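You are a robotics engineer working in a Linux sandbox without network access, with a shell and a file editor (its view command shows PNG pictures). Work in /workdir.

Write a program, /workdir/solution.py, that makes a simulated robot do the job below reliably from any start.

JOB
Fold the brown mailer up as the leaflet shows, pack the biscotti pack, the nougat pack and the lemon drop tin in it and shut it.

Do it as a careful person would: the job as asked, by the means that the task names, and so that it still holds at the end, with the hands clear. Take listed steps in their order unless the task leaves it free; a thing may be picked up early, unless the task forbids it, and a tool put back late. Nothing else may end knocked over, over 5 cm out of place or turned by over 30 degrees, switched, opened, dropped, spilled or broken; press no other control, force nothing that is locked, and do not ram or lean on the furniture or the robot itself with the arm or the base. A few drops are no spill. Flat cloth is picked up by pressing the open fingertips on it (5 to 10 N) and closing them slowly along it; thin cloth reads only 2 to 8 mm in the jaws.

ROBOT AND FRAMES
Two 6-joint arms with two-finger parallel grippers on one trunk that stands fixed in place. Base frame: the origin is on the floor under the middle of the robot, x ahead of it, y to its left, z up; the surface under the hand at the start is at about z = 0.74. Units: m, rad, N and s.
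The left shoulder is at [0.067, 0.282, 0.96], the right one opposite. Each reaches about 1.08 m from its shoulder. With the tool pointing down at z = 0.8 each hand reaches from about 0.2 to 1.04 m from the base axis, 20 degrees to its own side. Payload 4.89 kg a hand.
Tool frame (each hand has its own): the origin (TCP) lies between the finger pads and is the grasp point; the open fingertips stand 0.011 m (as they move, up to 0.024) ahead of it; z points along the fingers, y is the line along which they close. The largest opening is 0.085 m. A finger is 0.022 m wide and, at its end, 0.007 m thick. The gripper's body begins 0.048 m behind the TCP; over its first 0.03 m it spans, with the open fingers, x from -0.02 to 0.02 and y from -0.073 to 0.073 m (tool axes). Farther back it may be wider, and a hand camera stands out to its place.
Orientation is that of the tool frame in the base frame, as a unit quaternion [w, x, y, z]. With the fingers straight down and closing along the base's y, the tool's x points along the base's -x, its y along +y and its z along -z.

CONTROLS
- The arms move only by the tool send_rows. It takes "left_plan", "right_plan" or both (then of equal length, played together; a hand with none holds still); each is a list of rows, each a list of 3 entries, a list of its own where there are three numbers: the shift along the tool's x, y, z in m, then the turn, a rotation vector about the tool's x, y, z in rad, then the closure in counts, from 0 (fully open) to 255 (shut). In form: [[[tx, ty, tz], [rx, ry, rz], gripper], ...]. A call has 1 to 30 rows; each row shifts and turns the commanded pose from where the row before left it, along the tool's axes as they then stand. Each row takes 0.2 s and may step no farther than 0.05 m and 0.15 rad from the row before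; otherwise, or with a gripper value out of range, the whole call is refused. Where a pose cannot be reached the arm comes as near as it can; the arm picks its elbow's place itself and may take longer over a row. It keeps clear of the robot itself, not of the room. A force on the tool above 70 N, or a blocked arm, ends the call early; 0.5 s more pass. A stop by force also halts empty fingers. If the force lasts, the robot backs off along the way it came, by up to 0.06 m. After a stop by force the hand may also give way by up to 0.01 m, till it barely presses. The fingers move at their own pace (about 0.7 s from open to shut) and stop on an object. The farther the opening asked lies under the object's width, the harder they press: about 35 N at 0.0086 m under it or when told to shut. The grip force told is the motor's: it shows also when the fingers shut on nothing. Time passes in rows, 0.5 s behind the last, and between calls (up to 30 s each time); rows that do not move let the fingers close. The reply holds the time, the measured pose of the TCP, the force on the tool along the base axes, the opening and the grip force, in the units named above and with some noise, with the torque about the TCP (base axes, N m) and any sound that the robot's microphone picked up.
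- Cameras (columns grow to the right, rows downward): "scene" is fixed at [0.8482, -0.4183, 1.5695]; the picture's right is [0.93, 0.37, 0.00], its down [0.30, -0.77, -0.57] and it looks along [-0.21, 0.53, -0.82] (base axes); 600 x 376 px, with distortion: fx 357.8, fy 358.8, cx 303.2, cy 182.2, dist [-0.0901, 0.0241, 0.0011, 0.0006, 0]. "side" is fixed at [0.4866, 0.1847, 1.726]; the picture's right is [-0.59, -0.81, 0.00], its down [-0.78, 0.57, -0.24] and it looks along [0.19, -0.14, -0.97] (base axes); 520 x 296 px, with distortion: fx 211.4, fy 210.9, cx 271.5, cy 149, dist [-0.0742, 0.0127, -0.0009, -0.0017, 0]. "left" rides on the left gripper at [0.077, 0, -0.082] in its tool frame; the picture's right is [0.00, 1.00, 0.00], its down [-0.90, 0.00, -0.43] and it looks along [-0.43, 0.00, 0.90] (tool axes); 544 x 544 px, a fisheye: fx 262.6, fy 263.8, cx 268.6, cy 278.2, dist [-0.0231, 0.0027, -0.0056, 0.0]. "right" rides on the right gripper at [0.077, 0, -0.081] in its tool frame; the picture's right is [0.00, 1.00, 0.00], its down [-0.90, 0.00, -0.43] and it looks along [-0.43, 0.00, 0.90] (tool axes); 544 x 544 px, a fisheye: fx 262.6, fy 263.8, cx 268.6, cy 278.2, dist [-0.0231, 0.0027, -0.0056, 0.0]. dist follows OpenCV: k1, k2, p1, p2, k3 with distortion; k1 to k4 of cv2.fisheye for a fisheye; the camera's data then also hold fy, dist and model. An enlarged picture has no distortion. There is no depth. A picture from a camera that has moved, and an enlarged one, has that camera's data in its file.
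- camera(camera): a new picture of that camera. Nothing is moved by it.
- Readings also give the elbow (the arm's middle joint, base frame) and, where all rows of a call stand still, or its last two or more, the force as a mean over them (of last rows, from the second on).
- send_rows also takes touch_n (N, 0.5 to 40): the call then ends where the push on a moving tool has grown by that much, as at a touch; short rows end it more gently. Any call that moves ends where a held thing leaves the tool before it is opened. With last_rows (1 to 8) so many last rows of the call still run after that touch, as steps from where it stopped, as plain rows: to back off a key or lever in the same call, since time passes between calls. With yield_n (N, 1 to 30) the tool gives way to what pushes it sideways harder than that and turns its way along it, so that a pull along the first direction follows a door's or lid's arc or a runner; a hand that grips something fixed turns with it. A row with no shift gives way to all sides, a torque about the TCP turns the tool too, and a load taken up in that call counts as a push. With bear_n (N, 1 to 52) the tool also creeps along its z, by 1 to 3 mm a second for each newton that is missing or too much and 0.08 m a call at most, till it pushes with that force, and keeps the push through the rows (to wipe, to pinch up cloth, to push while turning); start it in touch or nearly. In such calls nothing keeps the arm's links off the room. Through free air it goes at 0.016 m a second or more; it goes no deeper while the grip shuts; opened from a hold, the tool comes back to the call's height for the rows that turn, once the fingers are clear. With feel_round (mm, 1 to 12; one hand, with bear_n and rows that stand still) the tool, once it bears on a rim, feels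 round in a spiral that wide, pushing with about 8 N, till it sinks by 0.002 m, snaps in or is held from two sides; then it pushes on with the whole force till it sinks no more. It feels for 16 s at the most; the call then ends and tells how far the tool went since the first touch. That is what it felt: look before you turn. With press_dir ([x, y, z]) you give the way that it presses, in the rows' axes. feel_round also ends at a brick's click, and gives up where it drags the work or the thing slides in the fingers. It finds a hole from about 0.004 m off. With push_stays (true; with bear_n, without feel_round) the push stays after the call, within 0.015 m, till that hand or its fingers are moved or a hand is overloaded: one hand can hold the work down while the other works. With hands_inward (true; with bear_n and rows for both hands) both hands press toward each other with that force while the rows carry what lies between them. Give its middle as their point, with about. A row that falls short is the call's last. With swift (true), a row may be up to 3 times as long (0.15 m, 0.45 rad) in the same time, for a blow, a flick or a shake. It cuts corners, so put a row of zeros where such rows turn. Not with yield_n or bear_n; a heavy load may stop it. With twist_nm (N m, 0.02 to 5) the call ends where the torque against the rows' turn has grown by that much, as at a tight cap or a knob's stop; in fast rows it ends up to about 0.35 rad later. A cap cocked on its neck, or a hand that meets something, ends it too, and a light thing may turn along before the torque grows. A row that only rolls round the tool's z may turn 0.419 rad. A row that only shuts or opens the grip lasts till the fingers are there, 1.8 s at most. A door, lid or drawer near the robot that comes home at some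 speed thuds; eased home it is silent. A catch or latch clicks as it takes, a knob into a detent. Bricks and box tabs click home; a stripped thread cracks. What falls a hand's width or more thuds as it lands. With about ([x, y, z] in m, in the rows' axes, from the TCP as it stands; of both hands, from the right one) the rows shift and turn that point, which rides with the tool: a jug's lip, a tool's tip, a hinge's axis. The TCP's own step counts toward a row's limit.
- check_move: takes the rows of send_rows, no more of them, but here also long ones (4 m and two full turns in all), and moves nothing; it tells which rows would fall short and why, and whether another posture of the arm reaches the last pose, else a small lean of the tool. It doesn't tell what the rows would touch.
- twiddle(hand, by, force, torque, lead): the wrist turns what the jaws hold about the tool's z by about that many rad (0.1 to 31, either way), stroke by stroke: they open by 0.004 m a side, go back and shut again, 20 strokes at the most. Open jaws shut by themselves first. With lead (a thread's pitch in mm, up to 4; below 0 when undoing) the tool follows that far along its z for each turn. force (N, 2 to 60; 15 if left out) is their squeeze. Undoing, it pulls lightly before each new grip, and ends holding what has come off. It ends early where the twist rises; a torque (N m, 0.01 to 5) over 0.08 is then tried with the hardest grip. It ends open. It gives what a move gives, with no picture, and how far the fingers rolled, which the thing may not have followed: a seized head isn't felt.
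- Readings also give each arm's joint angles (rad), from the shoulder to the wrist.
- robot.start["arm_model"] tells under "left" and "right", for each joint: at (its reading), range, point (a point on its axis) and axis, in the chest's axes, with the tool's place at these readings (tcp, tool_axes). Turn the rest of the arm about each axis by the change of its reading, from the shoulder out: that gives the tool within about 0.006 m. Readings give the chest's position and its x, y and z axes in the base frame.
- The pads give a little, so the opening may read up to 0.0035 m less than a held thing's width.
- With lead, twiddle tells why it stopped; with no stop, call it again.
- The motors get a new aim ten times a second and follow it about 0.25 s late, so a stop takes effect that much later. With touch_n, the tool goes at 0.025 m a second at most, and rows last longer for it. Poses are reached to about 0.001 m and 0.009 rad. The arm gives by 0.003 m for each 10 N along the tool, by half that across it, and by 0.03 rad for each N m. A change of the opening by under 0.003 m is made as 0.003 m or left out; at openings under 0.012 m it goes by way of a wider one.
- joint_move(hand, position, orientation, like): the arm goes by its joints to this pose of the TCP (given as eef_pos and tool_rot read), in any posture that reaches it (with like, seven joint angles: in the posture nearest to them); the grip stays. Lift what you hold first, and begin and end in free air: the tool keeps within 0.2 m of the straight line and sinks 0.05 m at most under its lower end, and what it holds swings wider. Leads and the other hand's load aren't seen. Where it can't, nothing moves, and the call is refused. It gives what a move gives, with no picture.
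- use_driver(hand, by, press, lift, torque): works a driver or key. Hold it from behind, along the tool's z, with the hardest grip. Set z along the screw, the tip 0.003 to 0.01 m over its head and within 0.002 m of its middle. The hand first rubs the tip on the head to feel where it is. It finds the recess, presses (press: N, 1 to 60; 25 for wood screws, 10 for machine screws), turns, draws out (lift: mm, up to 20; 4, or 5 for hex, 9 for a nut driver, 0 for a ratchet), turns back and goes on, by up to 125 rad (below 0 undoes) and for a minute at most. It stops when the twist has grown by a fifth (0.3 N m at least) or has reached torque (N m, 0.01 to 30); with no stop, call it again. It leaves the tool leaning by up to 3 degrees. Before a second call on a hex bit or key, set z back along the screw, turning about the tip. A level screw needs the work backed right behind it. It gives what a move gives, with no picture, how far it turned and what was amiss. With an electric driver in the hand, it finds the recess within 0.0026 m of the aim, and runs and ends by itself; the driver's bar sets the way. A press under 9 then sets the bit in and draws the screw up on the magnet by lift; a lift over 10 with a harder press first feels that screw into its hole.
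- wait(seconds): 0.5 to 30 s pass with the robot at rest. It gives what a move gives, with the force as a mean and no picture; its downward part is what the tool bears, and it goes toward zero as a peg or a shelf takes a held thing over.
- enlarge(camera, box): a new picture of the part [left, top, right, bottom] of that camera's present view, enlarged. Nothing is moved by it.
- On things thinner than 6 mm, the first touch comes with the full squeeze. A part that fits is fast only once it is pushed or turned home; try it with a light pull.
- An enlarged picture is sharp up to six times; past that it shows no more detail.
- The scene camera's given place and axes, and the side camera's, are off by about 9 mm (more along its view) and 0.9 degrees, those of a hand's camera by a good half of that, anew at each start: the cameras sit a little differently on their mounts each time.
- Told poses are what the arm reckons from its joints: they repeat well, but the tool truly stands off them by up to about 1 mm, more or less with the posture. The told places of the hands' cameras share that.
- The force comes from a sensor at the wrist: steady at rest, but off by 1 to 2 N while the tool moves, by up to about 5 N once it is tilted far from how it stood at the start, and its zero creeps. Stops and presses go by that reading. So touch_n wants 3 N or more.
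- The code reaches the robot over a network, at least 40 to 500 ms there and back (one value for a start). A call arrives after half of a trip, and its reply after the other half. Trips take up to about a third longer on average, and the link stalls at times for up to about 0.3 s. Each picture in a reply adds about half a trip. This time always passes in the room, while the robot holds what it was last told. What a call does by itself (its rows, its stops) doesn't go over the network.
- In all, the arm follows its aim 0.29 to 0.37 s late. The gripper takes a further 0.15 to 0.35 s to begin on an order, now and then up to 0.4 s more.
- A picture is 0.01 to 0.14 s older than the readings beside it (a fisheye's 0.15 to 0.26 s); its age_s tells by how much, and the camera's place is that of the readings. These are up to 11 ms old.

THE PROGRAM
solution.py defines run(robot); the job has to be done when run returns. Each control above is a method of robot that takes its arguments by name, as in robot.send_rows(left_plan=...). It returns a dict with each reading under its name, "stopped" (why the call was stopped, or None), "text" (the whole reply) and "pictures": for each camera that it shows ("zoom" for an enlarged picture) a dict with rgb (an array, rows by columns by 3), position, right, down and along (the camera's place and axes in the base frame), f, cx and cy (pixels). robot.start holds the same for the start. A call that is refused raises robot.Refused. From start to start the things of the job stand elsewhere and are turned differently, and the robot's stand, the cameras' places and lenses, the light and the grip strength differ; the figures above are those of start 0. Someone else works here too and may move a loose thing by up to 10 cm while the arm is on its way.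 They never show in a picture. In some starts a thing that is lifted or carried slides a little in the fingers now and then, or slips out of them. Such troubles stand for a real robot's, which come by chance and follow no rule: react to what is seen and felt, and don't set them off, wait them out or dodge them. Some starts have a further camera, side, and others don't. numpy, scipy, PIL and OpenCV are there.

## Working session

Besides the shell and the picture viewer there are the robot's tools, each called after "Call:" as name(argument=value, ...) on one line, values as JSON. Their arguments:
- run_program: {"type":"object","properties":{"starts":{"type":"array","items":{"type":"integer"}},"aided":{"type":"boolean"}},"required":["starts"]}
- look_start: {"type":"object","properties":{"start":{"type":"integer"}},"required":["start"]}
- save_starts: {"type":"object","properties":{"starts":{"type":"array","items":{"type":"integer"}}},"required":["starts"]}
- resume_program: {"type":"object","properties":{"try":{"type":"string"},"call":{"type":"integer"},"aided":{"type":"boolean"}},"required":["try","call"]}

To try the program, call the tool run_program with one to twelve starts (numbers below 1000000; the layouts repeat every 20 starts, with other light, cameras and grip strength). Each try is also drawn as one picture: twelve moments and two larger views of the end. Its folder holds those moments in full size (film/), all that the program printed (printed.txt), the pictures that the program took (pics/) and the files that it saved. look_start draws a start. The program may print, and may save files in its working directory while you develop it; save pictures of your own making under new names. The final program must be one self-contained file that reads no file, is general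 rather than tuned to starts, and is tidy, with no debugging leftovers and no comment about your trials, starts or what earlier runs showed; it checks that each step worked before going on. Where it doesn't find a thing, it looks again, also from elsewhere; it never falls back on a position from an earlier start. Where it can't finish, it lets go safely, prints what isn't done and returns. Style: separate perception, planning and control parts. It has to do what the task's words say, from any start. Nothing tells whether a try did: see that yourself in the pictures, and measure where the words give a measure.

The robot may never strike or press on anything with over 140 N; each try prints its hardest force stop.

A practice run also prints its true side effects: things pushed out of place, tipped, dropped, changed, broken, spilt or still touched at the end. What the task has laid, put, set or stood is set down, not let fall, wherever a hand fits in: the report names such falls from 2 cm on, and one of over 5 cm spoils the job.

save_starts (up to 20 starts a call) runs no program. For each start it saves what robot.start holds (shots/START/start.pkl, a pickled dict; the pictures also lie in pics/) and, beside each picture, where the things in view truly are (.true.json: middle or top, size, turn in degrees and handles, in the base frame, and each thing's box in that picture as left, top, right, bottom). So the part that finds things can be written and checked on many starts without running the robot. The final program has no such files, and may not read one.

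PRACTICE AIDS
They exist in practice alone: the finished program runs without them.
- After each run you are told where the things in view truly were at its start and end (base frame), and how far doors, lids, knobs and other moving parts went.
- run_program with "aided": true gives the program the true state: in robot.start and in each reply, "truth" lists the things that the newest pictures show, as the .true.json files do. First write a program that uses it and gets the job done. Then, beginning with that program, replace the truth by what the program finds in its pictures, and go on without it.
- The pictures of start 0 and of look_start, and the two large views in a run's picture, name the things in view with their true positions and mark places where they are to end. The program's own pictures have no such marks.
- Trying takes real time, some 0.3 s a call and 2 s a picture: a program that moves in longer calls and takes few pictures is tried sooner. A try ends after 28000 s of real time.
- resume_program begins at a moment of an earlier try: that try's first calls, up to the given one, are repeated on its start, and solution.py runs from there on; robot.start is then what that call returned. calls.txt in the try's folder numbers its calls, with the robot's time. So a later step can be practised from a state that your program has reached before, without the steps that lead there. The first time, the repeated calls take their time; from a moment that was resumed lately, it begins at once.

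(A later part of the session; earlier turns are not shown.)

```bash
cd /workdir && for r in 029 031 039 040 041 042 046 047 048; do echo "=== $r"; sed -n '/^def run(robot)/,$p' runs/${r}_start18/solution.py; done; echo; sed -n '/^def roll/,/^def square/p' runs/042_start18/solution.py
```

```text
=== 029
def run(robot):
    S = spy(robot); A = Arms(S); B = S.frame()
    B = fold_front(A, B, S.frame); F = Frame([575, -60, 740], -90)
    A.go(RIGHT, carried(A.aim[RIGHT], B, F), step=10); B = F
    fold_back(A, B); B = S.frame()
    grip_front(A, LEFT, B, 88); B = S.frame(); show(A, B, 'grip', LEFT)
    push_ear(A, RIGHT, B, BACK, 67); push_ear(A, RIGHT, B, FRONT, 90)
    grip_front(A, RIGHT, B, 90); withdraw(A, LEFT); show(A, B, 'swap', RIGHT)
    push_ear(A, LEFT, B, BACK, 67); push_ear(A, LEFT, B, FRONT, 90)
    grip_lid(A, LEFT, B, 67); withdraw(A, RIGHT);  show(A, B, 'lid', LEFT)
    raise_side(A, RIGHT, B, [0, 0, 46])
    roll(A, RIGHT, B)
=== 031
def run(robot):
    S = spy(robot); A = Arms(S); B = S.frame(); A.aim[RIGHT].opening = 0
    front = Crease([25, -HALF_Y, CARD / 2], -Y)
    g = A.aim[RIGHT]; B = Frame(S.frame().point([0, -2, 0]), S.frame().yaw)
    A.go(RIGHT, [swung(B, front, g, d - 135) for d in steps(135, 142, 7)]); S.wait(seconds=10); show(A, B, 'over', RIGHT)
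    A.go(RIGHT, [swung(B, front, g, d - 135) for d in steps(142, 90, 7)])
    F = Frame([575, -60, 740], -90)
    A.go(RIGHT, carried(A.aim[RIGHT], B, F), step=10); B = F
    fold_back(A, B); B = S.frame()
    grip_front(A, LEFT, B, 86); B = S.frame(); show(A, B, 'grip', LEFT)
    push_ear(A, RIGHT, B, BACK, 66, wait=8); push_ear(A, RIGHT, B, FRONT, 90, again=True)
    grip_front(A, RIGHT, B, 90); withdraw(A, LEFT); show(A, B, 'swap', RIGHT)
    push_ear(A, LEFT, B, BACK, 62, wait=2); push_ear(A, LEFT, B, FRONT, 90, wait=4)
    grip_lid(A, LEFT, B, 62); withdraw(A, RIGHT);  show(A, B, 'lid', LEFT)
    raise_side(A, RIGHT, B, [0, 0, 46])
    roll(A, RIGHT, B)
=== 039
def run(robot):
    S = spy(robot); A = Arms(S); S.camera(camera='scene'); B = B2 = S.frame(); A.aim[RIGHT].opening = 6
    fine = lambda: log('   w', A.opening(RIGHT), A.reply['right_finger_force'], [round(S.T[k]['now'], 1) for k in ('right outer wall', 'right wall top', 'right inner wall', 'front wall', 'back wall')])
    for n in (20, 35, 50):
        A.bear(LEFT, np.zeros(3), -Z, n, 8); show(A, B, f'n{n}', LEFT); fine()
    for w in (13, 20):
        A.grip(RIGHT, w); show(A, B, f'w{w}', LEFT); fine()
    S.snap()
    A.shift(LEFT, 35 * Z, step=5); show(A, B, 'off', LEFT); A.grip(RIGHT, 30); show(A, B, 'open', RIGHT); S.snap()
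=== 040
def run(robot):
    S = spy(robot); A = Arms(S); B = S.frame(); A.aim[LEFT].opening = 0
    roll(A, RIGHT, B); lock(A, RIGHT, B); B = S.frame()
    raise_side(A, LEFT, B, [0, 0, 46]); B = S.frame(); S.snap()
    roll(A, LEFT, B); lock(A, LEFT, B); S.snap(); B = S.frame()
    assert S.T['left wall top']['now'] > 80
    if A.aim[RIGHT].opening < 20: withdraw(A, RIGHT, 30, 90); A.shift(RIGHT, 150 * Z)
    grip_top(A, RIGHT, B, 0); show(A, B, 'top', RIGHT)
    A.go(RIGHT, [top_grip(B, RIGHT, d) for d in steps(0, -42, 6)]); S.wait(seconds=4); show(A, B, 'back', RIGHT)
    A.go(RIGHT, [top_grip(B, RIGHT, d) for d in steps(-42, -20, 6)]); withdraw(A, RIGHT, 40, 100); show(A, B, 'lidfree', RIGHT)
    withdraw(A, LEFT, 30, 90); A.shift(LEFT, B.R @ [-100, 0, 120]); S.snap(); show(A, B, 'free', LEFT)
=== 041
def run(robot):
    S = spy(robot); A = Arms(S); B = S.frame(); A.aim[LEFT].opening = 0
    A.go(LEFT, lid_grip(B, LEFT, 92).shifted(-1.0 * Z))
    roll(A, RIGHT, B)
    withdraw(A, LEFT, 50, 90); A.go(LEFT, A.aim[LEFT].shifted(B.R @ [0, -90, 0]).opened(0)); show(A, B, 'let', LEFT)
    square_front(A, LEFT, B)
    for n in (25, 40, 52):
        A.bear(RIGHT, np.zeros(3), -Z, n, 6); show(A, B, f'n{n}', RIGHT); log('   grip', A.reply['right_finger_force'])
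        if clicked(A): break
    S.snap()
=== 042
def run(robot):
    S = spy(robot); A = Arms(S); B = S.frame(); A.aim[LEFT].opening = 0
    A.go(LEFT, lid_grip(B, LEFT, 92).shifted(-1.0 * Z))
    roll(A, RIGHT, B); lock(A, RIGHT, B, True); B = S.frame()
    assert S.T['right wall top']['now'] > 78
    raise_side(A, LEFT, B, [0, 0, 46]); B = S.frame()
    roll(A, LEFT, B); assert A.opening(LEFT) < 12; lock(A, LEFT, B, False); S.snap(); B = S.frame()
    assert S.T['left wall top']['now'] > 78
    grip_top(A, RIGHT, B, 0); show(A, B, 'top', RIGHT)
    A.go(RIGHT, [top_grip(B, RIGHT, d) for d in steps(0, -42, 6)]); S.wait(seconds=4); show(A, B, 'back', RIGHT)
    A.go(RIGHT, [top_grip(B, RIGHT, d) for d in steps(-42, -20, 6)]); withdraw(A, RIGHT, 40, 100); show(A, B, 'lidfree', RIGHT)
    withdraw(A, LEFT, 30, 90); A.shift(LEFT, B.R @ [-100, 0, 120]); S.snap(); show(A, B, 'free', LEFT)
=== 046
def run(robot):
    S = spy(robot); A = Arms(S); S.camera(camera='side'); S.camera(camera='scene'); B = S.frame()
    travel(A, RIGHT, B.pose([250, -50, 270], axes(-Z, -Y), OPEN))
    pack(A, LEFT, B, 'biscotti pack', 38, 22, (-24, -2, 2.8), -X); B = S.frame()
    pack(A, LEFT, B, 'nougat pack', 30, 18, (-24, -2, 24.8), -X)
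    travel(A, LEFT, B.pose([-250, -50, 270], axes(-Z, -Y), OPEN)); B = S.frame()
    pack(A, RIGHT, B, 'lemon drop tin', 46, 21, (59, -1, 3.8), X); S.snap('side'); B = S.frame()
    grip_top(A, RIGHT, B, -19); show(A, B, 'top', RIGHT); A.grip(LEFT, 0)
    push_wing(A, LEFT, B, -19)
    withdraw(A, RIGHT, 40, 100); travel(A, RIGHT, B.pose([250, -20, 270], axes(-Z, X), SHUT))
    grip_top(A, LEFT, B, -19); push_wing(A, RIGHT, B, -19); B = S.frame()
    hold_rim(A, RIGHT, B); show(A, B, 'rim', RIGHT); B = S.frame()
    fold_tuck(A, LEFT, B, -19); S.snap(); B = S.frame()
    close_lid(A, LEFT, B, -19); S.wait(seconds=8); show(A, B, 'held', LEFT); S.snap()
    A.shift(LEFT, 120 * Z, step=10); let_go(A, RIGHT); show(A, B, 'free', LEFT); A.shift(RIGHT, B.R @ [150, -150, 50]); S.wait(seconds=8); S.snap(); show(A, B, 'end', LEFT)
=== 047
def run(robot):
    S = spy(robot); A = Arms(S); B = S.frame(); A.aim[LEFT].opening = 0;  A.aim[RIGHT].opening = 0
    fold_tuck(A, LEFT, B, -19); S.snap(); B = S.frame()
    close_lid(A, LEFT, B, S.T['lid']['now']); S.wait(seconds=8); show(A, B, 'held', LEFT); S.snap()
    A.shift(LEFT, 120 * Z, step=10); let_go(A, RIGHT); show(A, B, 'free', LEFT); A.shift(RIGHT, B.R @ [150, -150, 50]); S.wait(seconds=8); S.snap(); show(A, B, 'end', LEFT)
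=== 048
def run(robot):
    S = spy(robot); A = Arms(S); S.camera(camera='scene'); B = S.frame()
    grip_top(A, RIGHT, B, -19); show(A, B, 'top', RIGHT); A.grip(LEFT, 0)
    push_wing(A, LEFT, B, -19)
    withdraw(A, RIGHT, 40, 100); travel(A, RIGHT, B.pose([250, -20, 270], axes(-Z, X), SHUT))
    grip_top(A, LEFT, B, -19); push_wing(A, RIGHT, B, -19); B = S.frame()
    hold_rim(A, RIGHT, B); show(A, B, 'rim', RIGHT); B = S.frame()
    fold_tuck(A, LEFT, B, -19); S.snap(); B = S.frame()
    close_lid(A, LEFT, B, -19); S.wait(seconds=8); show(A, B, 'held', LEFT); S.snap()
    A.shift(LEFT, 120 * Z, step=10); let_go(A, RIGHT); show(A, B, 'free', LEFT); A.shift(RIGHT, B.R @ [150, -150, 50]); S.wait(seconds=8); S.snap(); show(A, B, 'end', LEFT)

def roll(arms, hand, box):
    at = lambda x, z, w: straddle(box, hand, x, z, w, 10, 0)
    arms.arrive(hand, [at(215, 130, 80), at(215, 68, 80)])
    arms.go(hand, [at(165, 82, 80), at(110, 96, 80)], step=12)
    arms.go(hand, [at(92, 90, 80), at(78, 76, 80), at(71, 62, 80), at(70, 52, 80)], step=8); show(arms, box, 'A', hand)
    for x, z, w in ((66, 46, 40), (65, 28, 37), (65, 13, 37), (72, 13, 30), (78, 13, 23), (84, 13, 17), (88, 13, 13)):
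        arms.go(hand, at(x, z, w), step=3); show(arms, box, f'C{z} {w}', hand)
    arms.go(hand, straddle(box, hand, 88, 33, 13, 45, 3), step=6); show(arms, box, 'leant', hand)
    arms.go(hand, straddle(box, hand, 94.7, 33, SHUT, 45, 3)); show(arms, box, 'clamp', hand)


def square_front(arms, hand, box):
```

```bash
cd /workdir && cat runs/042_start18/log.txt | sed 's/  */ /g; s/\[ /[/g; s/ \]/]/g; s/\. / /g; s/\.\]/]/g' | cut -c1-190; cat runs/031_start18/log.txt | sed 's/  */ /g; s/\[ /[/g; s/ \]/]/g; s/\. / /g; s/\.\]/]/g' | cut -c1-170; tail -5 runs/042_start18/calls.txt | cut -c1-300
```

```text
 6 A R[109.3 1.1 54.6] w82 F[-0.6 -0.3 3.5] LF[-0.9 -0.6 3.7] box[-0 -3] 0 | b=89 f=79 lid=3 RbE=90 RfE=92 Rin=54 Rout=90 Rtop=58
 7 C46 40 R[85.6 0.6 47] w41 F[0.2 -1.3 0.7] LF[0.7 -0.2 3.8] box[1 -2] 0 | b=89 f=79 lid=3 RbE=89 RfE=88 Rin=68 Rout=85 Rtop=56
 8 C28 37 R[83.2 1.2 29.8] w36 F[0.2 -0.1 2.2] LF[0.3 -0.6 4] box[1 -2] 0 | b=89 f=79 lid=3 RbE=90 RfE=93 Rin=78 Rout=90 Rtop=63
 9 C13 37 R[83.2 1.2 14.3] w36 F[1.2 0.2 2.6] LF[-0 -0.2 3.2] box[1 -2] 0 | b=89 f=79 lid=3 RbE=89 RfE=91 Rin=86 Rout=89 Rtop=65
 10 C13 30 R[86 1.5 13.9] w31 F[-1.3 0.2 0.7] LF[-1 -0.2 3.8] box[1 -2] 0 | b=89 f=79 lid=3 RbE=89 RfE=89 Rin=94 Rout=89 Rtop=63
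 11 C13 23 R[89.3 1.1 13.3] w24 F[0.7 -1.9 0] LF[-0.7 -0.2 3.9] box[1 -2] 0 | b=89 f=80 lid=3 RbE=89 RfE=89 Rin=101 Rout=89 Rtop=62
 12 C13 17 R[92.3 1 13.3] w16 F[1.6 -0.6 -0.8] LF[-2.5 -0.1 4] box[-0 -2] 0 | b=89 f=80 lid=3 RbE=90 RfE=90 Rin=110 Rout=90 Rtop=62
 13 C13 13 R[94.2 1.5 12.9] w14 F[0.5 -0.7 -0.4] LF[-1.7 -0.3 3.5] box[1 -2] 0 | b=89 f=80 lid=3 RbE=90 RfE=90 Rin=113 Rout=90 Rtop=61
 STOP 14 stopped in row 5 (right hand): the held thing left the tool; the commanded pose is now the measured one
 14 leant R[94.4 3.8 33.3] w14 F[0.8 -3.1 -2.7] LF[-0.5 -0.3 1.5] box[1 -3] 1 tilt4 | b=92 f=81 lid=5 RbE=90 RfE=90 Rin=116 Rout=90 Rtop=58
 15 clamp R[95.3 3.4 32.2] w9 F[1.4 -2.9 -1.3] LF[-1.5 0.1 1.2] box[-0 -2] 0 tilt4 | b=92 f=81 lid=5 RbE=90 RfE=90 Rin=120 Rout=90 Rtop=59
 20 square L[-21.3 -60.5 47.5] w0 F[-3.2 -8.9 0.1] RF[3.1 5.5 -1] box[1 6] -3 tilt4 | b=91 f=81 LbE=80 LfE=86 RbE=90 RfE=90 Rin=120 Rout=90 Rtop=60
 26 n15 L[96 22.1 71.3] w0 F[-0.3 -1.9 14.8] RF[-0.2 -3.3 -1] box[-0 -1] 0 tilt4 | b=91 f=81 LbE=80 RbE=90 RfE=90 Rin=120 Rout=90 Rtop=60
 27 n25 L[95.8 21.9 70.4] w0 F[-2.2 -4.7 26.6] RF[0.9 -3.1 -1.9] box[-0 -1] 0 tilt3 | b=91 f=81 LbE=80 RbE=90 RfE=90 Rin=119 Rout=90 Rtop=60
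 28 n35 L[95.7 21.4 69.5] w0 F[-1.5 -7 35.1] RF[0.5 -4.2 -5.5] box[-0 -1] 0 tilt2 | b=91 f=81 LbE=80 RbE=90 RfE=90 Rin=118 Rout=90 Rtop=62
 29 n45 L[95.6 20.2 68.3] w0 F[-2.4 -9.3 43.1] RF[1 -4.9 -9.4] box[0 0] 0 tilt1 | b=91 f=82 LbE=80 RbE=90 RfE=90 Rin=116 Rout=90 Rtop=64
 30 n52 L[95.7 19.9 67.1] w0 F[-3.5 -11.3 51.6] RF[1.4 -4.3 -12] box[0 0] 0 | b=91 f=82 LbE=80 RbE=90 RfE=90 Rin=113 Rout=90 Rtop=67
 NOTE 31 heard: click, click
 31 eased L[95.3 19.8 65.6] w0 F[-3.6 -10.7 49.6] RF[0.1 -2.1 -0.9] box[0 0] 0 | b=83 f=83 LbE=80 RbE=90 RfE=90 Rin=99 Rout=90 Rtop=81
 34 off L[-52.4 2.8 156.6] w0 F[0.1 -0.7 0] RF[0.2 -2.1 -1] box[0 0] 0 | b=87 f=87 RbE=90 RfE=90 Rin=92 Rout=90 Rtop=89
 37 under L[-186.9 0.5 20.9] w40 F[-1.9 -0.5 0.9] RF[1.3 -2.1 -2.3] box[-0 -1] 0 tilt1 | f=87 LbE=80 Lin=-2 Lout=-10 Ltop=-3 RbE=89 RfE=89 Rin=92 Rout=90 Rtop=88
 38 down L[-186.8 0.5 20.5] w40 F[-0.5 -0.5 -0.1] RF[-0.4 -2.1 -2] box[-1 -1] 0 | f=88 LbE=80 Lin=2 Lout=6 Ltop=3 RbE=90 RfE=90 Rin=92 Rout=90 Rtop=88
 41 side50 L[-150 0.3 78.2] w3 F[-1.6 -0.5 -0.3] RF[1.3 -2.5 -2.1] box[-0 -1] 0 | LbE=84 LfE=86 Lin=12 Lout=48 Ltop=9 RbE=90 RfE=90 Rin=92 Rout=90 Rtop=88
 42 side92 L[-94.9 0.4 94.6] w3 F[-3.4 0.2 0.6] RF[3.1 -2.3 -2.4] box[1 -1] 0 | LbE=90 LfE=90 Lin=3 Lout=90 Ltop=2 RbE=90 RfE=90 Rin=92 Rout=90 Rtop=88
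 45 sidefree L[-167.7 -8.6 140.8] w50 F[0.4 -0.5 -0.3] RF[-0.1 -2 -2] box[-1 -1] 0 | b=87 f=88 Lin=5 Ltop=2 RbE=89 RfE=90 Rin=92 Rout=90 Rtop=88
 48 A L[-109.7 0.3 54] w82 F[-0.1 0.4 3.2] RF[0.5 -2.9 -3.9] box[1 -0] 0 tilt1 | LbE=90 LfE=90 Lin=15 Lout=90 Ltop=94 RbE=89 RfE=89 Rin=93 Rout=90 Rtop=88
 49 C46 40 L[-85.4 0.9 46.6] w40 F[-0.2 0.1 1.2] RF[0.1 -2.5 -2.9] box[1 -0] 0 tilt1 | LbE=89 LfE=89 Lin=36 Lout=86 Ltop=88 RbE=89 RfE=90 Rin=93 Rout=90 Rtop=87
 50 C28 37 L[-83.1 1.1 29.1] w38 F[0.3 -0.1 1.6] RF[-0.2 -1.9 -3.6] box[1 -0] 0 tilt1 | LbE=89 LfE=89 Lin=44 Lout=88 Ltop=98 RbE=89 RfE=89 Rin=93 Rout=90 Rtop=87
 51 C13 37 L[-82.9 0.9 13.5] w38 F[0.6 -0 2] RF[-0.4 -2.5 -3.8] box[1 -0] 0 tilt1 | f=88 LbE=89 LfE=89 Lin=54 Lout=89 Ltop=98 RbE=89 RfE=89 Rin=93 Rout=90 Rtop=87
 52 C13 30 L[-86.2 1.3 13] w30 F[1.8 -0.2 -0.4] RF[-1.4 -1.6 -1.8] box[0 0] 0 | LbE=89 LfE=89 Lin=62 Lout=89 Ltop=98 RbE=90 RfE=90 Rin=93 Rout=90 Rtop=87
 53 C13 23 L[-88.1 1.3 13.6] w25 F[4.4 -0.8 0.2] RF[-4.6 -1.9 -2.6] box[-1 0] 0 | LbE=89 LfE=89 Lin=73 Lout=89 Ltop=90 RbE=89 RfE=90 Rin=93 Rout=90 Rtop=88
 STOP 54 stopped in row 2 (left hand): the held thing left the tool; the commanded pose is now the measured one
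 54 C13 17 L[-92.1 1.7 13.4] w17 F[0.1 -0.1 -0.3] RF[-0.2 -2.9 -1.9] box[1 -0] 0 | LbE=90 LfE=90 Lin=109 Lout=90 Ltop=70 RbE=90 RfE=90 Rin=93 Rout=90 Rtop=87
 55 C13 13 L[-94.6 0 13.4] w13 F[0.1 -0 0] RF[-0 -2.8 -1.6] box[1 -0] 0 | LbE=90 LfE=90 Lin=109 Lout=90 Ltop=70 RbE=90 RfE=90 Rin=93 Rout=90 Rtop=87
 56 leant L[-94.4 2.6 33.5] w13 F[0.2 -1.1 -0.1] RF[-0 -2.7 -1.9] box[1 -0] 0 | LbE=90 LfE=90 Lin=109 Lout=90 Ltop=70 RbE=90 RfE=90 Rin=93 Rout=90 Rtop=87
 57 clamp L[-94.5 3.4 32.6] w9 F[0.7 -0.7 0.9] RF[-0.4 -2.8 -2.6] box[1 -0] 0 | LbE=90 LfE=90 Lin=108 Lout=90 Ltop=72 RbE=89 RfE=90 Rin=93 Rout=90 Rtop=87
 64 n15 R[-95.6 22.9 67.2] w0 F[-0.4 -0.5 14] LF[0.5 -1.9 -6.1] box[0 0] 0 | b=87 f=88 LbE=90 LfE=90 Lin=109 Lout=90 Ltop=72 Rtop=86
 65 n25 R[-95.2 22.8 66.3] w0 F[-0.3 -2.2 25.2] LF[0.7 -2.3 -8.7] box[0 0] 0 | b=87 f=88 LbE=90 LfE=90 Lin=108 Lout=90 Ltop=72 Rtop=86
 66 n35 R[-94.9 22.5 66.1] w0 F[-0.4 -2.6 33.6] LF[0.6 -3 -9.7] box[0 0] 0 | b=87 f=88 LbE=90 LfE=90 Lin=105 Lout=90 Ltop=75 Rtop=86
 NOTE 67 heard: click, click
 67 n45 R[-94.6 22.7 65.2] w0 F[0.8 -2.4 43.6] LF[1.1 -0.8 -9.8] box[0 0] 0 | b=89 f=89 LbE=90 LfE=90 Lin=98 Lout=90 Ltop=83 Rtop=86
 68 eased R[-93.9 22.7 64] w0 F[2.4 -2.1 43] LF[0.1 -0.8 0] box[0 0] 0 | b=89 f=89 LbE=90 LfE=90 Lin=86 Lout=90 Ltop=95 Rtop=86
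 71 off R[53.8 2.3 158.3] w0 F[0.8 1 -2.6] LF[-0.6 -1.9 3.9] box[1 2] 0 | f=89 LbE=90 LfE=90 Lin=86 Lout=90 Ltop=95 Rtop=86
 75 top R[30.3 55.7 151.3] w3 F[-0.5 0.2 -0.9] LF[0.3 -1.3 3.3] box[0 0] 0 | b=89 f=89 LbE=90 LfE=90 Lin=86 Lout=90 Ltop=95
 77 back R[30.7 118.1 128.8] w3 F[1.1 3.1 1.3] LF[1.2 -0.9 3.6] box[-0 -1] 0 | b=86 f=89 LbE=90 LfE=90 Lin=86 Lout=90 Ltop=95 lid=-38
 80 lidfree R[64.6 120.2 235.2] w40 F[-0.2 2.2 -1.4] LF[-0.4 -1.3 2.7] box[-1 0] 0 | b=89 f=89 LbE=90 LfE=90 Lin=86 Lout=90 Ltop=95 lid=-19
 84 free L[-196.3 -63 216.7] w30 F[0.2 -0.8 -0.3] RF[0.7 1.8 -1] box[-1 0] 0 | b=89 LfE=90 Lin=86 Lout=90 Ltop=94 lid=-19 RbE=90 Rtop=86
 4 over R[24.3 -23.1 25.4] w4 F[1.5 3.3 7] LF[0.1 -0.3 -0.5] box[-1 3] 0 | f=141 LfE=-9 RfE=-9
 9 under L[-42.1 215.7 37.1] w85 F[-1.5 -1 -0.2] RF[0.5 -0.2 -0.5] box[1 16] -1 tilt20 | f=70
 10 down L[-42.2 215.7 37.2] w85 F[-0.9 -1.1 -0.3] RF[0.1 0.3 -0.2] box[-1 0] 0 tilt3 | f=93
 15 held R[-3.8 0.6 3.9] w0 F[3.9 -4.7 28.8] LF[-0.5 -0.2 -0.1] box[0 0] -1 | b=5 f=83 lid=3
 16 up L[-62.4 12.4 150.1] w85 F[0.9 0.8 0.9] RF[2.5 -2.7 31] box[1 -0] -1 | b=86 f=83 lid=9
 19 pinch L[-52.7 54 140.8] w3 F[-0.2 2.3 -1.9] RF[2.4 -3.1 31] box[1 -0] -1 | b=90 f=83
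 23 over L[-53.8 -58.7 89.5] w3 F[-1.2 -2.6 6.2] RF[-0.5 0.1 -0.4] box[1 -4] 0 | b=137 f=83 LbE=-2 lid=7
 26 free L[-104.4 103.3 187.4] w50 F[0.3 -0.4 0.1] RF[-0.4 0.4 -0.4] box[-0 -3] 1 | b=66
 30 grip L[-48.8 -54.8 37.3] w3 F[0.2 -0.8 0.3] RF[-0.5 0.1 -0.4] box[0 0] 0 | b=64 f=90
 32 ear R[74.9 43.7 33.3] w0 F[0.5 -0.6 0.1] LF[-0.7 0 0.4] box[-1 0] 0 | b=58 f=89 RbE=143
 36 ear R[74.1 -28.5 25.9] w0 F[1.1 1.8 -1.2] LF[-0.7 -1.1 0.8] box[-0 -1] 0 | b=55 f=89 RbE=83 RfE=148
 44 swap R[49.5 -54.5 37.6] w3 F[0.4 0.2 -1.1] LF[-0.1 -0.4 -0.2] box[0 0] 0 | b=56 f=90 RbE=83 RfE=78
 46 ear L[-74.9 45.5 34.6] w0 F[-0.7 -0.6 0.7] RF[0.3 0.4 -0.7] box[1 -0] 0 | b=58 f=90 LbE=145 RbE=83 RfE=78
 50 ear L[-74.7 -29 25.6] w0 F[-1 0.7 0.1] RF[0.6 0.1 -1.1] box[0 0] 0 | b=58 f=90 LbE=80 LfE=150 RbE=83 RfE=78
 58 lid L[-56.8 53.5 143.4] w3 F[0.3 0.1 2.8] RF[-0.2 0.4 -0.6] box[-0 -1] 0 | b=89 f=84 LbE=80 LfE=86 RbE=83 RfE=78
 61 under R[185.6 -0.1 20.2] w40 F[1.4 0.5 -2] LF[-0.9 -0.9 -0.5] box[-1 4] 0 tilt23 | b=66 LbE=80 RbE=83 RfE=78 Rout=3
 62 down R[185.6 -0.1 20.2] w40 F[1.1 0.3 -1.9] LF[-0.9 -0.5 1.5] box[1 -2] 0 | b=88 LbE=80 lid=2 RbE=83 RfE=78 Rin=4 Rout=8 Rtop=4
 65 side50 R[148.9 -0.1 77.2] w3 F[0.5 -0.3 -2.7] LF[-0.5 -0.5 1] box[1 -4] 0 | b=87 LbE=80 lid=3 RbE=84 RfE=80 Rin=9 Rout=52 Rtop=8
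 66 side92 R[93.8 -0.4 93] w3 F[3.5 -0.5 -3.7] LF[-3.9 -0.4 3.2] box[-1 -4] 0 | b=87 LbE=80 lid=3 RbE=90 RfE=90 Rin=2 Rout=90 Rtop=4
 69 sidefree R[166.3 -9.2 140.7] w50 F[-0.9 0.2 -1.3] LF[-0.4 -0.4 2] box[1 -4] 0 | b=86 LbE=80 lid=3 RbE=83 RfE=78 Rin=2 Rout=44
 71 up R[150.2 0 95.7] w80 F[0.2 -0.5 -1.3] LF[0.1 -0.3 2.1] box[1 -4] 0 | b=86 LbE=80 lid=3 RbE=89 RfE=89 Rin=5 Rout=89 Rtop=4
 72 A R[112.7 0.1 64.4] w82 F[-0.7 -0.3 2.9] LF[-1.1 -0.4 1.9] box[1 -4] 0 | b=86 LbE=80 lid=3 RbE=90 RfE=91 Rin=42 Rout=90 Rtop=51
 73 C50 80 R[112.4 0.3 52.7] w82 F[-1 1 3.9] LF[-0.1 -0.5 2.5] box[1 -4] 0 | b=86 f=80 lid=3 RbE=89 RfE=91 Rin=51 Rout=89 Rtop=69
 74 C46 38 R[88.8 -0 45.2] w38 F[-0.8 -0.7 1] LF[1.7 -0.1 2.2] box[1 -4] 0 | b=87 f=80 lid=3 RbE=89 RfE=88 Rin=66 Rout=86 Rtop=64
 75 C36 30 R[87.3 0.1 36.1] w30 F[-0.6 -0.8 2.1] LF[-0.1 -0.5 1.7] box[1 -4] 0 | b=87 f=80 lid=3 RbE=89 RfE=90 Rin=73 Rout=89 Rtop=70
 76 C29 23 R[89.5 0.1 30] w21 F[0.3 -0.6 3.7] LF[-2 -0.3 1.7] box[-0 -4] 0 | b=87 f=80 lid=3 RbE=90 RfE=93 Rin=91 Rout=90 Rtop=69
 STOP 77 stopped in row 2 (right hand): the held thing left the tool; the commanded pose is now the measured one
 77 C25 18 R[92.1 -0.2 25.5] w18 F[-0.2 -0.7 0.2] LF[-0.2 -0.9 0.8] box[1 -4] 0 | b=87 f=80 lid=3 RbE=89 RfE=90 Rin=98 Rout=89 Rtop=69
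 STOP 78 stopped in row 2 (right hand): the held thing left the tool; the commanded pose is now the measured one
 78 C22 14 R[94 0.5 23.6] w14 F[-0.5 -1.1 -0.6] LF[-0.8 -0.5 0.7] box[1 -4] 0 | b=87 f=81 lid=3 RbE=89 RfE=90 Rin=104 Rout=89 Rtop=69
 79 C19 10.5 R[95.1 0.5 21.8] w10 F[1.2 0.2 3.8] LF[-1 -0.7 0.7] box[-0 -4] 0 | b=87 f=81 lid=3 RbE=90 RfE=90 Rin=109 Rout=90 Rtop=69
 80 C17 0 R[95.4 0.4 21.1] w9 F[3.3 -1.8 8.4] LF[-1.7 -0.4 0.6] box[-0 -4] 0 | b=87 f=82 lid=3 RbE=90 RfE=90 Rin=111 Rout=90 Rtop=69
 81 open R[95.3 0.2 21.7] w24 F[-1.7 -0.7 0.3] LF[1.1 -0.7 0.4] box[1 -4] 0 | b=87 f=82 lid=3 RbE=89 RfE=89 Rin=102 Rout=89 Rtop=64
 82 free R[94.7 0.3 117.9] w24 F[-0.9 -1 -1.1] LF[-0 -0.7 0.5] box[1 -5] 0 | b=86 LbE=80 lid=4 RbE=83 RfE=80 Rin=63 Rout=51 Rtop=38
170 355.1 s send_rows
171 357.3 s send_rows
172 358.6 s send_rows
173 360.1 s send_rows
174 360.2 s enlarge
```

```bash
cd /workdir && sed -n '/^def roll/,/^def [a-z_]*(.*lid\|^LID/p' runs/040_start18/solution.py | head -50; cat runs/040_start18/log.txt | sed 's/  */ /g; s/\[ /[/g; s/ \]/]/g; s/\. / /g; s/\.\]/]/g' | cut -c1-170 | head -22;  cat runs/041_start18/log.txt | sed 's/  */ /g; s/\[ /[/g; s/ \]/]/g; s/\. / /g; s/\.\]/]/g' | cut -c1-170
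```

```text
def roll(arms, hand, box):
    at = lambda *a: straddle(box, hand, *a)
    arms.arrive(hand, [at(215, 130, 80, 15, 0), at(215, 68, 80, 15, 0)])
    arms.go(hand, [at(165, 82, 80, 25, 0), at(110, 96, 80, 35, 3)], step=12); show(arms, box, 'up', hand)
    arms.go(hand, [at(92, 95, 80, 45, 3), at(78, 82, 80, 45, 3), at(73, 68, 80, 45, 3)], step=8); show(arms, box, 'A', hand)
    for x, z, w in ((73, 55, 80), (70, 50, 38), (72, 41, 30), (78, 36, 23), (84, 34, 17), (88, 33, 13)):
        arms.go(hand, at(x, z, w, 45, 3), step=3); show(arms, box, f'C{z} {w}', hand)


def fold_front(arms, box, look):
    hold(arms, LEFT, box, (-5, 12), axes(leaning([-1, 0.6, 0], 42), [-1, -1, 0]), 38)
    front = Crease([25, -HALF_Y, CARD / 2], -Y)
    prise(arms, RIGHT, box, front, WALL, 15, X, (10, 22, 35, 48), 50)
    box = look()
    s = cradle(box, front, WALL, 19, 58, X, 36)
    arms.arrive(RIGHT, [s.shifted(box.R @ [0, -25, 50]), s.shifted(box.R @ [0, -25, 0])])
    arms.go(RIGHT, [cradle(box, front, WALL, d, 58, X, 36) for d in (19, 30, 40, 50, 58)], step=6)
    arms.go(RIGHT, pinch(box, front, 58, 36, X, 36), step=3); arms.grip(RIGHT, 0); show(arms, box, 'pinched', RIGHT); assert arms.opening(RIGHT) > 1.5
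    let_go(arms, LEFT); arms.go(LEFT, box.pose([-200, 0, 200], axes(-Z, -Y)))
    arms.go(RIGHT, [pinch(box, front, d, 38, X) for d in steps(58, 142, 7)]); arms.robot.wait(seconds=10); show(arms, box, 'over', RIGHT)
    arms.go(RIGHT, [pinch(box, front, d, 38, X) for d in steps(142, 90, 7)])
    return box


def fold_back(arms, box):
    g = arms.aim[RIGHT]
    low = under_lid(box, LEFT, 7.5, 72, 169)
    arms.move({RIGHT: [g.shifted(box.R @ [0, 5, 55]), g.shifted(box.R @ [0, 19, 110])], LEFT: low.shifted(box.R @ [-40, 0, 70])}, step=20)
    arms.arrive(LEFT, low.shifted(box.R @ [-40, 0, 0]))
    arms.go(LEFT, low, step=10); show(arms, box, 'under', LEFT)
    arms.go(RIGHT, [g.shifted(box.R @ [0, 5, 55]), g], step=15); show(arms, box, 'down', LEFT)
    arms.grip(RIGHT, 30); arms.shift(RIGHT, 60 * Z)
    hold(arms, RIGHT, box, (0, -10), axes(leaning([1, -0.6, 0], 20), [0, -1, 0]), 30); show(arms, box, 'held', RIGHT)
    arms.go(LEFT, [under_lid(box, LEFT, d, np.interp(d, [7.5, 90], [72, 62]), np.interp(d, [7.5, 90], [169, 148])) for d in steps(7.5, 90, 5)]); show(arms, box, 'up', LEFT)
    arms.shift(LEFT, box.R @ [0, 41, 0], step=15); arms.grip(LEFT, 0); arms.shift(LEFT, 1.5 * Z); show(arms, box, 'pinch', LEFT); assert arms.opening(LEFT) > 1.5
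    let_go(arms, RIGHT); arms.go(RIGHT, box.pose([250, -50, 200], axes(-Z, -Y)))
    g = arms.aim[LEFT]
    arms.go(LEFT, [swung(box, BACK, g, d) for d in steps(0, 53, 6)]); show(arms, box, 'over', LEFT)
    arms.go(LEFT, [swung(box, BACK, g, d) for d in steps(53, -15, 6)]); withdraw(arms, LEFT, 50, 70); show(arms, box, 'free', LEFT)


def clicked(arms):
    return "click" in arms.reply["text"]


def lock(arms, hand, box):
    helper, s = other(hand), SIDE[hand]
    arms.go(hand, straddle(box, hand, 91.7, 33, 6, 45, 3)); show(arms, box, 'clamp', hand)
    if clicked(arms): return
    withdraw(arms, helper, 50, 90)
 4 up R[149.5 2.4 96] w80 F[0.2 -1.7 -0.4] LF[-1.1 -1 1.6] box[-1 -2] 0 | b=86 LbE=80 lid=4 RbE=89 RfE=89 Rin=6 Rout=88 Rtop=5
 5 A R[112.4 3 70.3] w81 F[0.9 -2.1 2.5] LF[-1.2 -1.3 1.4] box[-1 -2] 0 | f=79 LbE=80 lid=4 RbE=90 RfE=92 Rin=42 Rout=90 Rtop=50
 6 C55 80 R[112.1 2.7 57.3] w82 F[0.1 -2.3 4] LF[-1.3 -1.1 1.3] box[-1 -2] 0 | b=86 f=80 lid=4 RbE=90 RfE=94 Rin=57 Rout=90 Rtop=69
 7 C50 38 R[87.9 2.9 50.9] w38 F[-0.7 -1.8 0] LF[-0 -0.6 1.5] box[0 0] 0 | b=87 f=80 lid=3 RbE=89 RfE=88 Rin=66 Rout=86 Rtop=64
 8 C41 30 R[85.8 2.6 42.4] w30 F[-0 -1.7 2.1] LF[0.5 -0.7 2.8] box[0 0] 0 | b=87 f=80 lid=3 RbE=89 RfE=92 Rin=73 Rout=89 Rtop=69
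 9 C36 23 R[88.8 3 38.3] w21 F[0.4 -2 3.6] LF[-1.9 -0.6 1.8] box[0 0] 0 | b=87 f=80 lid=3 RbE=90 RfE=93 Rin=90 Rout=90 Rtop=68
 10 C34 17 R[91.3 2.9 36] w17 F[-0.8 -2.4 3] LF[-1.9 -0.7 1.9] box[0 0] 0 | b=87 f=80 lid=3 RbE=90 RfE=91 Rin=98 Rout=90 Rtop=68
 11 C33 13 R[93.6 2.5 34.6] w14 F[0.2 -1.1 2.5] LF[-1.1 -0.5 1] box[0 0] 0 | b=87 f=81 lid=3 RbE=89 RfE=90 Rin=105 Rout=89 Rtop=68
 12 clamp R[94.6 2.8 34.5] w10 F[3.8 -2.4 1.9] LF[-2.7 -0.6 1.4] box[-1 0] 0 | b=87 f=81 lid=3 RbE=90 RfE=90 Rin=111 Rout=90 Rtop=69
 18 n15 L[94.8 22.9 67.8] w0 F[-2.6 -1.3 15.6] RF[0.2 -0.9 1.3] box[-2 0] 0 | b=82 f=82 LbE=80 RbE=90 RfE=90 Rin=112 Rout=90 Rtop=68
 19 n30 L[94.7 22.6 67.1] w0 F[-3.2 -2.3 31.1] RF[0.6 -0 0.6] box[-2 0] 0 | b=82 f=82 LbE=80 RbE=90 RfE=90 Rin=111 Rout=90 Rtop=69
 20 n42 L[94.5 22.6 66.5] w0 F[-3.5 -2.4 41.7] RF[1 0.6 -0.4] box[-2 0] 0 | b=82 f=82 LbE=80 RbE=90 RfE=90 Rin=107 Rout=90 Rtop=73
 NOTE 21 heard: click, click
 21 n52 L[94.3 22.6 65.5] w0 F[-3.4 -2.6 51.6] RF[1.2 0.9 -1.6] box[-2 0] 0 | b=83 f=87 LbE=80 RbE=90 RfE=90 Rin=97 Rout=90 Rtop=84
 23 off L[-53.5 1.7 155.8] w0 F[0.1 -1 0.1] RF[-0 -2.1 -1.5] box[-2 0] 0 | b=87 f=88 RbE=90 RfE=90 Rin=96 Rout=90 Rtop=85
 26 under L[-185.5 0.6 20.6] w40 F[-0.5 -0.6 0.3] RF[0.4 -2.1 -2] box[1 -0] 0 tilt1 | f=88 LbE=80 Lout=-7 RbE=90 RfE=90 Rin=96 Rout=90 Rtop=85
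 27 down L[-185.6 0.6 20.4] w40 F[-0.1 -0.7 -0.4] RF[0.5 -2.4 -1.4] box[0 0] 0 | f=88 LbE=80 Lin=3 Lout=7 Ltop=3 RbE=90 RfE=90 Rin=96 Rout=90 Rtop=85
 30 side50 L[-149.2 0.7 76.8] w3 F[-1.3 0.2 -0.5] RF[1.5 -2.7 -1.9] box[1 -0] 0 tilt1 | LbE=84 Lin=12 Lout=48 Ltop=9 RbE=90 RfE=90 Rin=96 Rout=90 Rtop=84
 31 side92 L[-93.7 0.6 93.8] w3 F[-1.8 0.8 0.3] RF[2 -3.5 -1.9] box[1 -1] 1 | LbE=90 LfE=90 Lin=4 Lout=90 RbE=90 RfE=90 Rin=96 Rout=90 Rtop=84
 34 sidefree L[-166.5 -8.4 140.6] w50 F[0.1 -0.5 -0.4] RF[0.7 -2.4 -0.4] box[0 0] 0 | b=88 f=88 Lin=4 RbE=90 RfE=90 Rin=96 Rout=90 Rtop=84
 37 up L[-150.2 2.8 97.5] w81 F[-0.8 1.1 2.4] RF[0.5 -2.9 -0.3] box[-0 -2] 1 | LbE=89 Lin=8 Lout=85 Ltop=5 RbE=90 RfE=90 Rin=96 Rout=90 Rtop=84
 38 A L[-112.7 2.5 69.4] w81 F[-1.2 -0.9 3.2] RF[0.6 -3.3 -0.3] box[1 -2] 1 | LbE=90 LfE=90 Lin=15 Lout=90 Ltop=74 RbE=90 RfE=90 Rin=96 Rout=90 Rtop=84
 6 A R[109.3 -0 55] w82 F[-0.6 0.9 3.3] LF[-0.9 -0.6 3.8] box[-0 -3] 0 | b=89 f=79 lid=3 RbE=90 RfE=92 Rin=54 Rout=90 Rtop=57
 7 C46 40 R[85.6 -0.4 47.1] w40 F[0.1 -1.3 0.7] LF[0.9 -0.3 3.8] box[1 -2] 0 | b=89 f=79 lid=3 RbE=89 RfE=88 Rin=66 Rout=85 Rtop=57
 8 C28 37 R[83.2 -0.1 29.5] w36 F[-0 -0.7 1.8] LF[0.9 -0.5 4.2] box[1 -2] 0 | b=89 f=79 lid=3 RbE=90 RfE=94 Rin=76 Rout=90 Rtop=65
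 9 C13 37 R[83.2 0.3 13.9] w36 F[0.8 -0.4 2] LF[0.6 -0.3 3.7] box[1 -2] 0 | b=89 f=79 lid=3 RbE=89 RfE=91 Rin=86 Rout=89 Rtop=65
 10 C13 30 R[86.4 0.5 13.3] w29 F[-1 -1.1 0] LF[-1.1 -0.1 3.4] box[1 -2] 0 | b=89 f=79 lid=3 RbE=89 RfE=90 Rin=94 Rout=89 Rtop=64
 11 C13 23 R[89.4 -0 13.5] w22 F[1 -0.7 -1] LF[-2.6 -0.3 2.9] box[-0 -2] 0 | b=89 f=80 lid=3 RbE=89 RfE=89 Rin=102 Rout=89 Rtop=63
 12 C13 17 R[92.2 0.1 13.5] w17 F[-0.2 -1.7 0.5] LF[-0.8 -0.4 2.9] box[1 -2] 0 | b=89 f=80 lid=3 RbE=90 RfE=89 Rin=109 Rout=90 Rtop=62
 13 C13 13 R[93.6 -0.4 13.2] w13 F[1 -1.2 0.8] LF[-0.8 -0.9 4.1] box[1 -2] 0 | b=89 f=80 lid=3 RbE=90 RfE=90 Rin=113 Rout=90 Rtop=62
 14 clamp R[94.7 -0.2 13] w9 F[1.7 -0.5 -0.4] LF[-3.2 -0.6 3.6] box[-0 -2] 0 | b=89 f=81 lid=3 RbE=90 RfE=90 Rin=118 Rout=90 Rtop=62
 17 let L[-119.2 -43.2 205.5] w0 F[-0.1 -0.1 0.4] RF[-1.1 -0.4 -0.7] box[-1 -2] 0 | b=89 f=81 RbE=90 RfE=90 Rin=118 Rout=90 Rtop=62
 19 square L[-20.5 -58.5 47.8] w0 F[-1.7 -4.6 -0.1] RF[1.4 2.8 -0.4] box[0 2] -2 | b=89 f=92 LbE=80 LfE=86 RbE=90 RfE=90 Rin=117 Rout=90 Rtop=63
 20 n25 R[94.7 1.7 13.2] w10 F[2.4 -2.7 26.4] LF[-0.9 -3.5 -1] box[-1 3] -2 | b=89 f=92 LbE=80 LfE=86 RbE=90 RfE=90 Rin=116 Rout=90 Rtop=63
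 grip 22.9
 21 n40 R[94.6 2.6 7.7] w10 F[3.7 -5.2 34.4] LF[-0.5 -2.5 -0.7] box[-1 3] -2 | b=89 f=92 LbE=80 LfE=86 RbE=90 RfE=90 Rin=113 Rout=90 Rtop=67
 grip 23.4
 22 n52 R[94.2 2.8 3.9] w9 F[6.6 -5.4 52.4] LF[0.2 -1.7 -0.1] box[-1 3] -2 | b=82 f=92 LbE=80 LfE=86 RbE=90 RfE=90 Rin=112 Rout=90 Rtop=68
 grip 23.8
```

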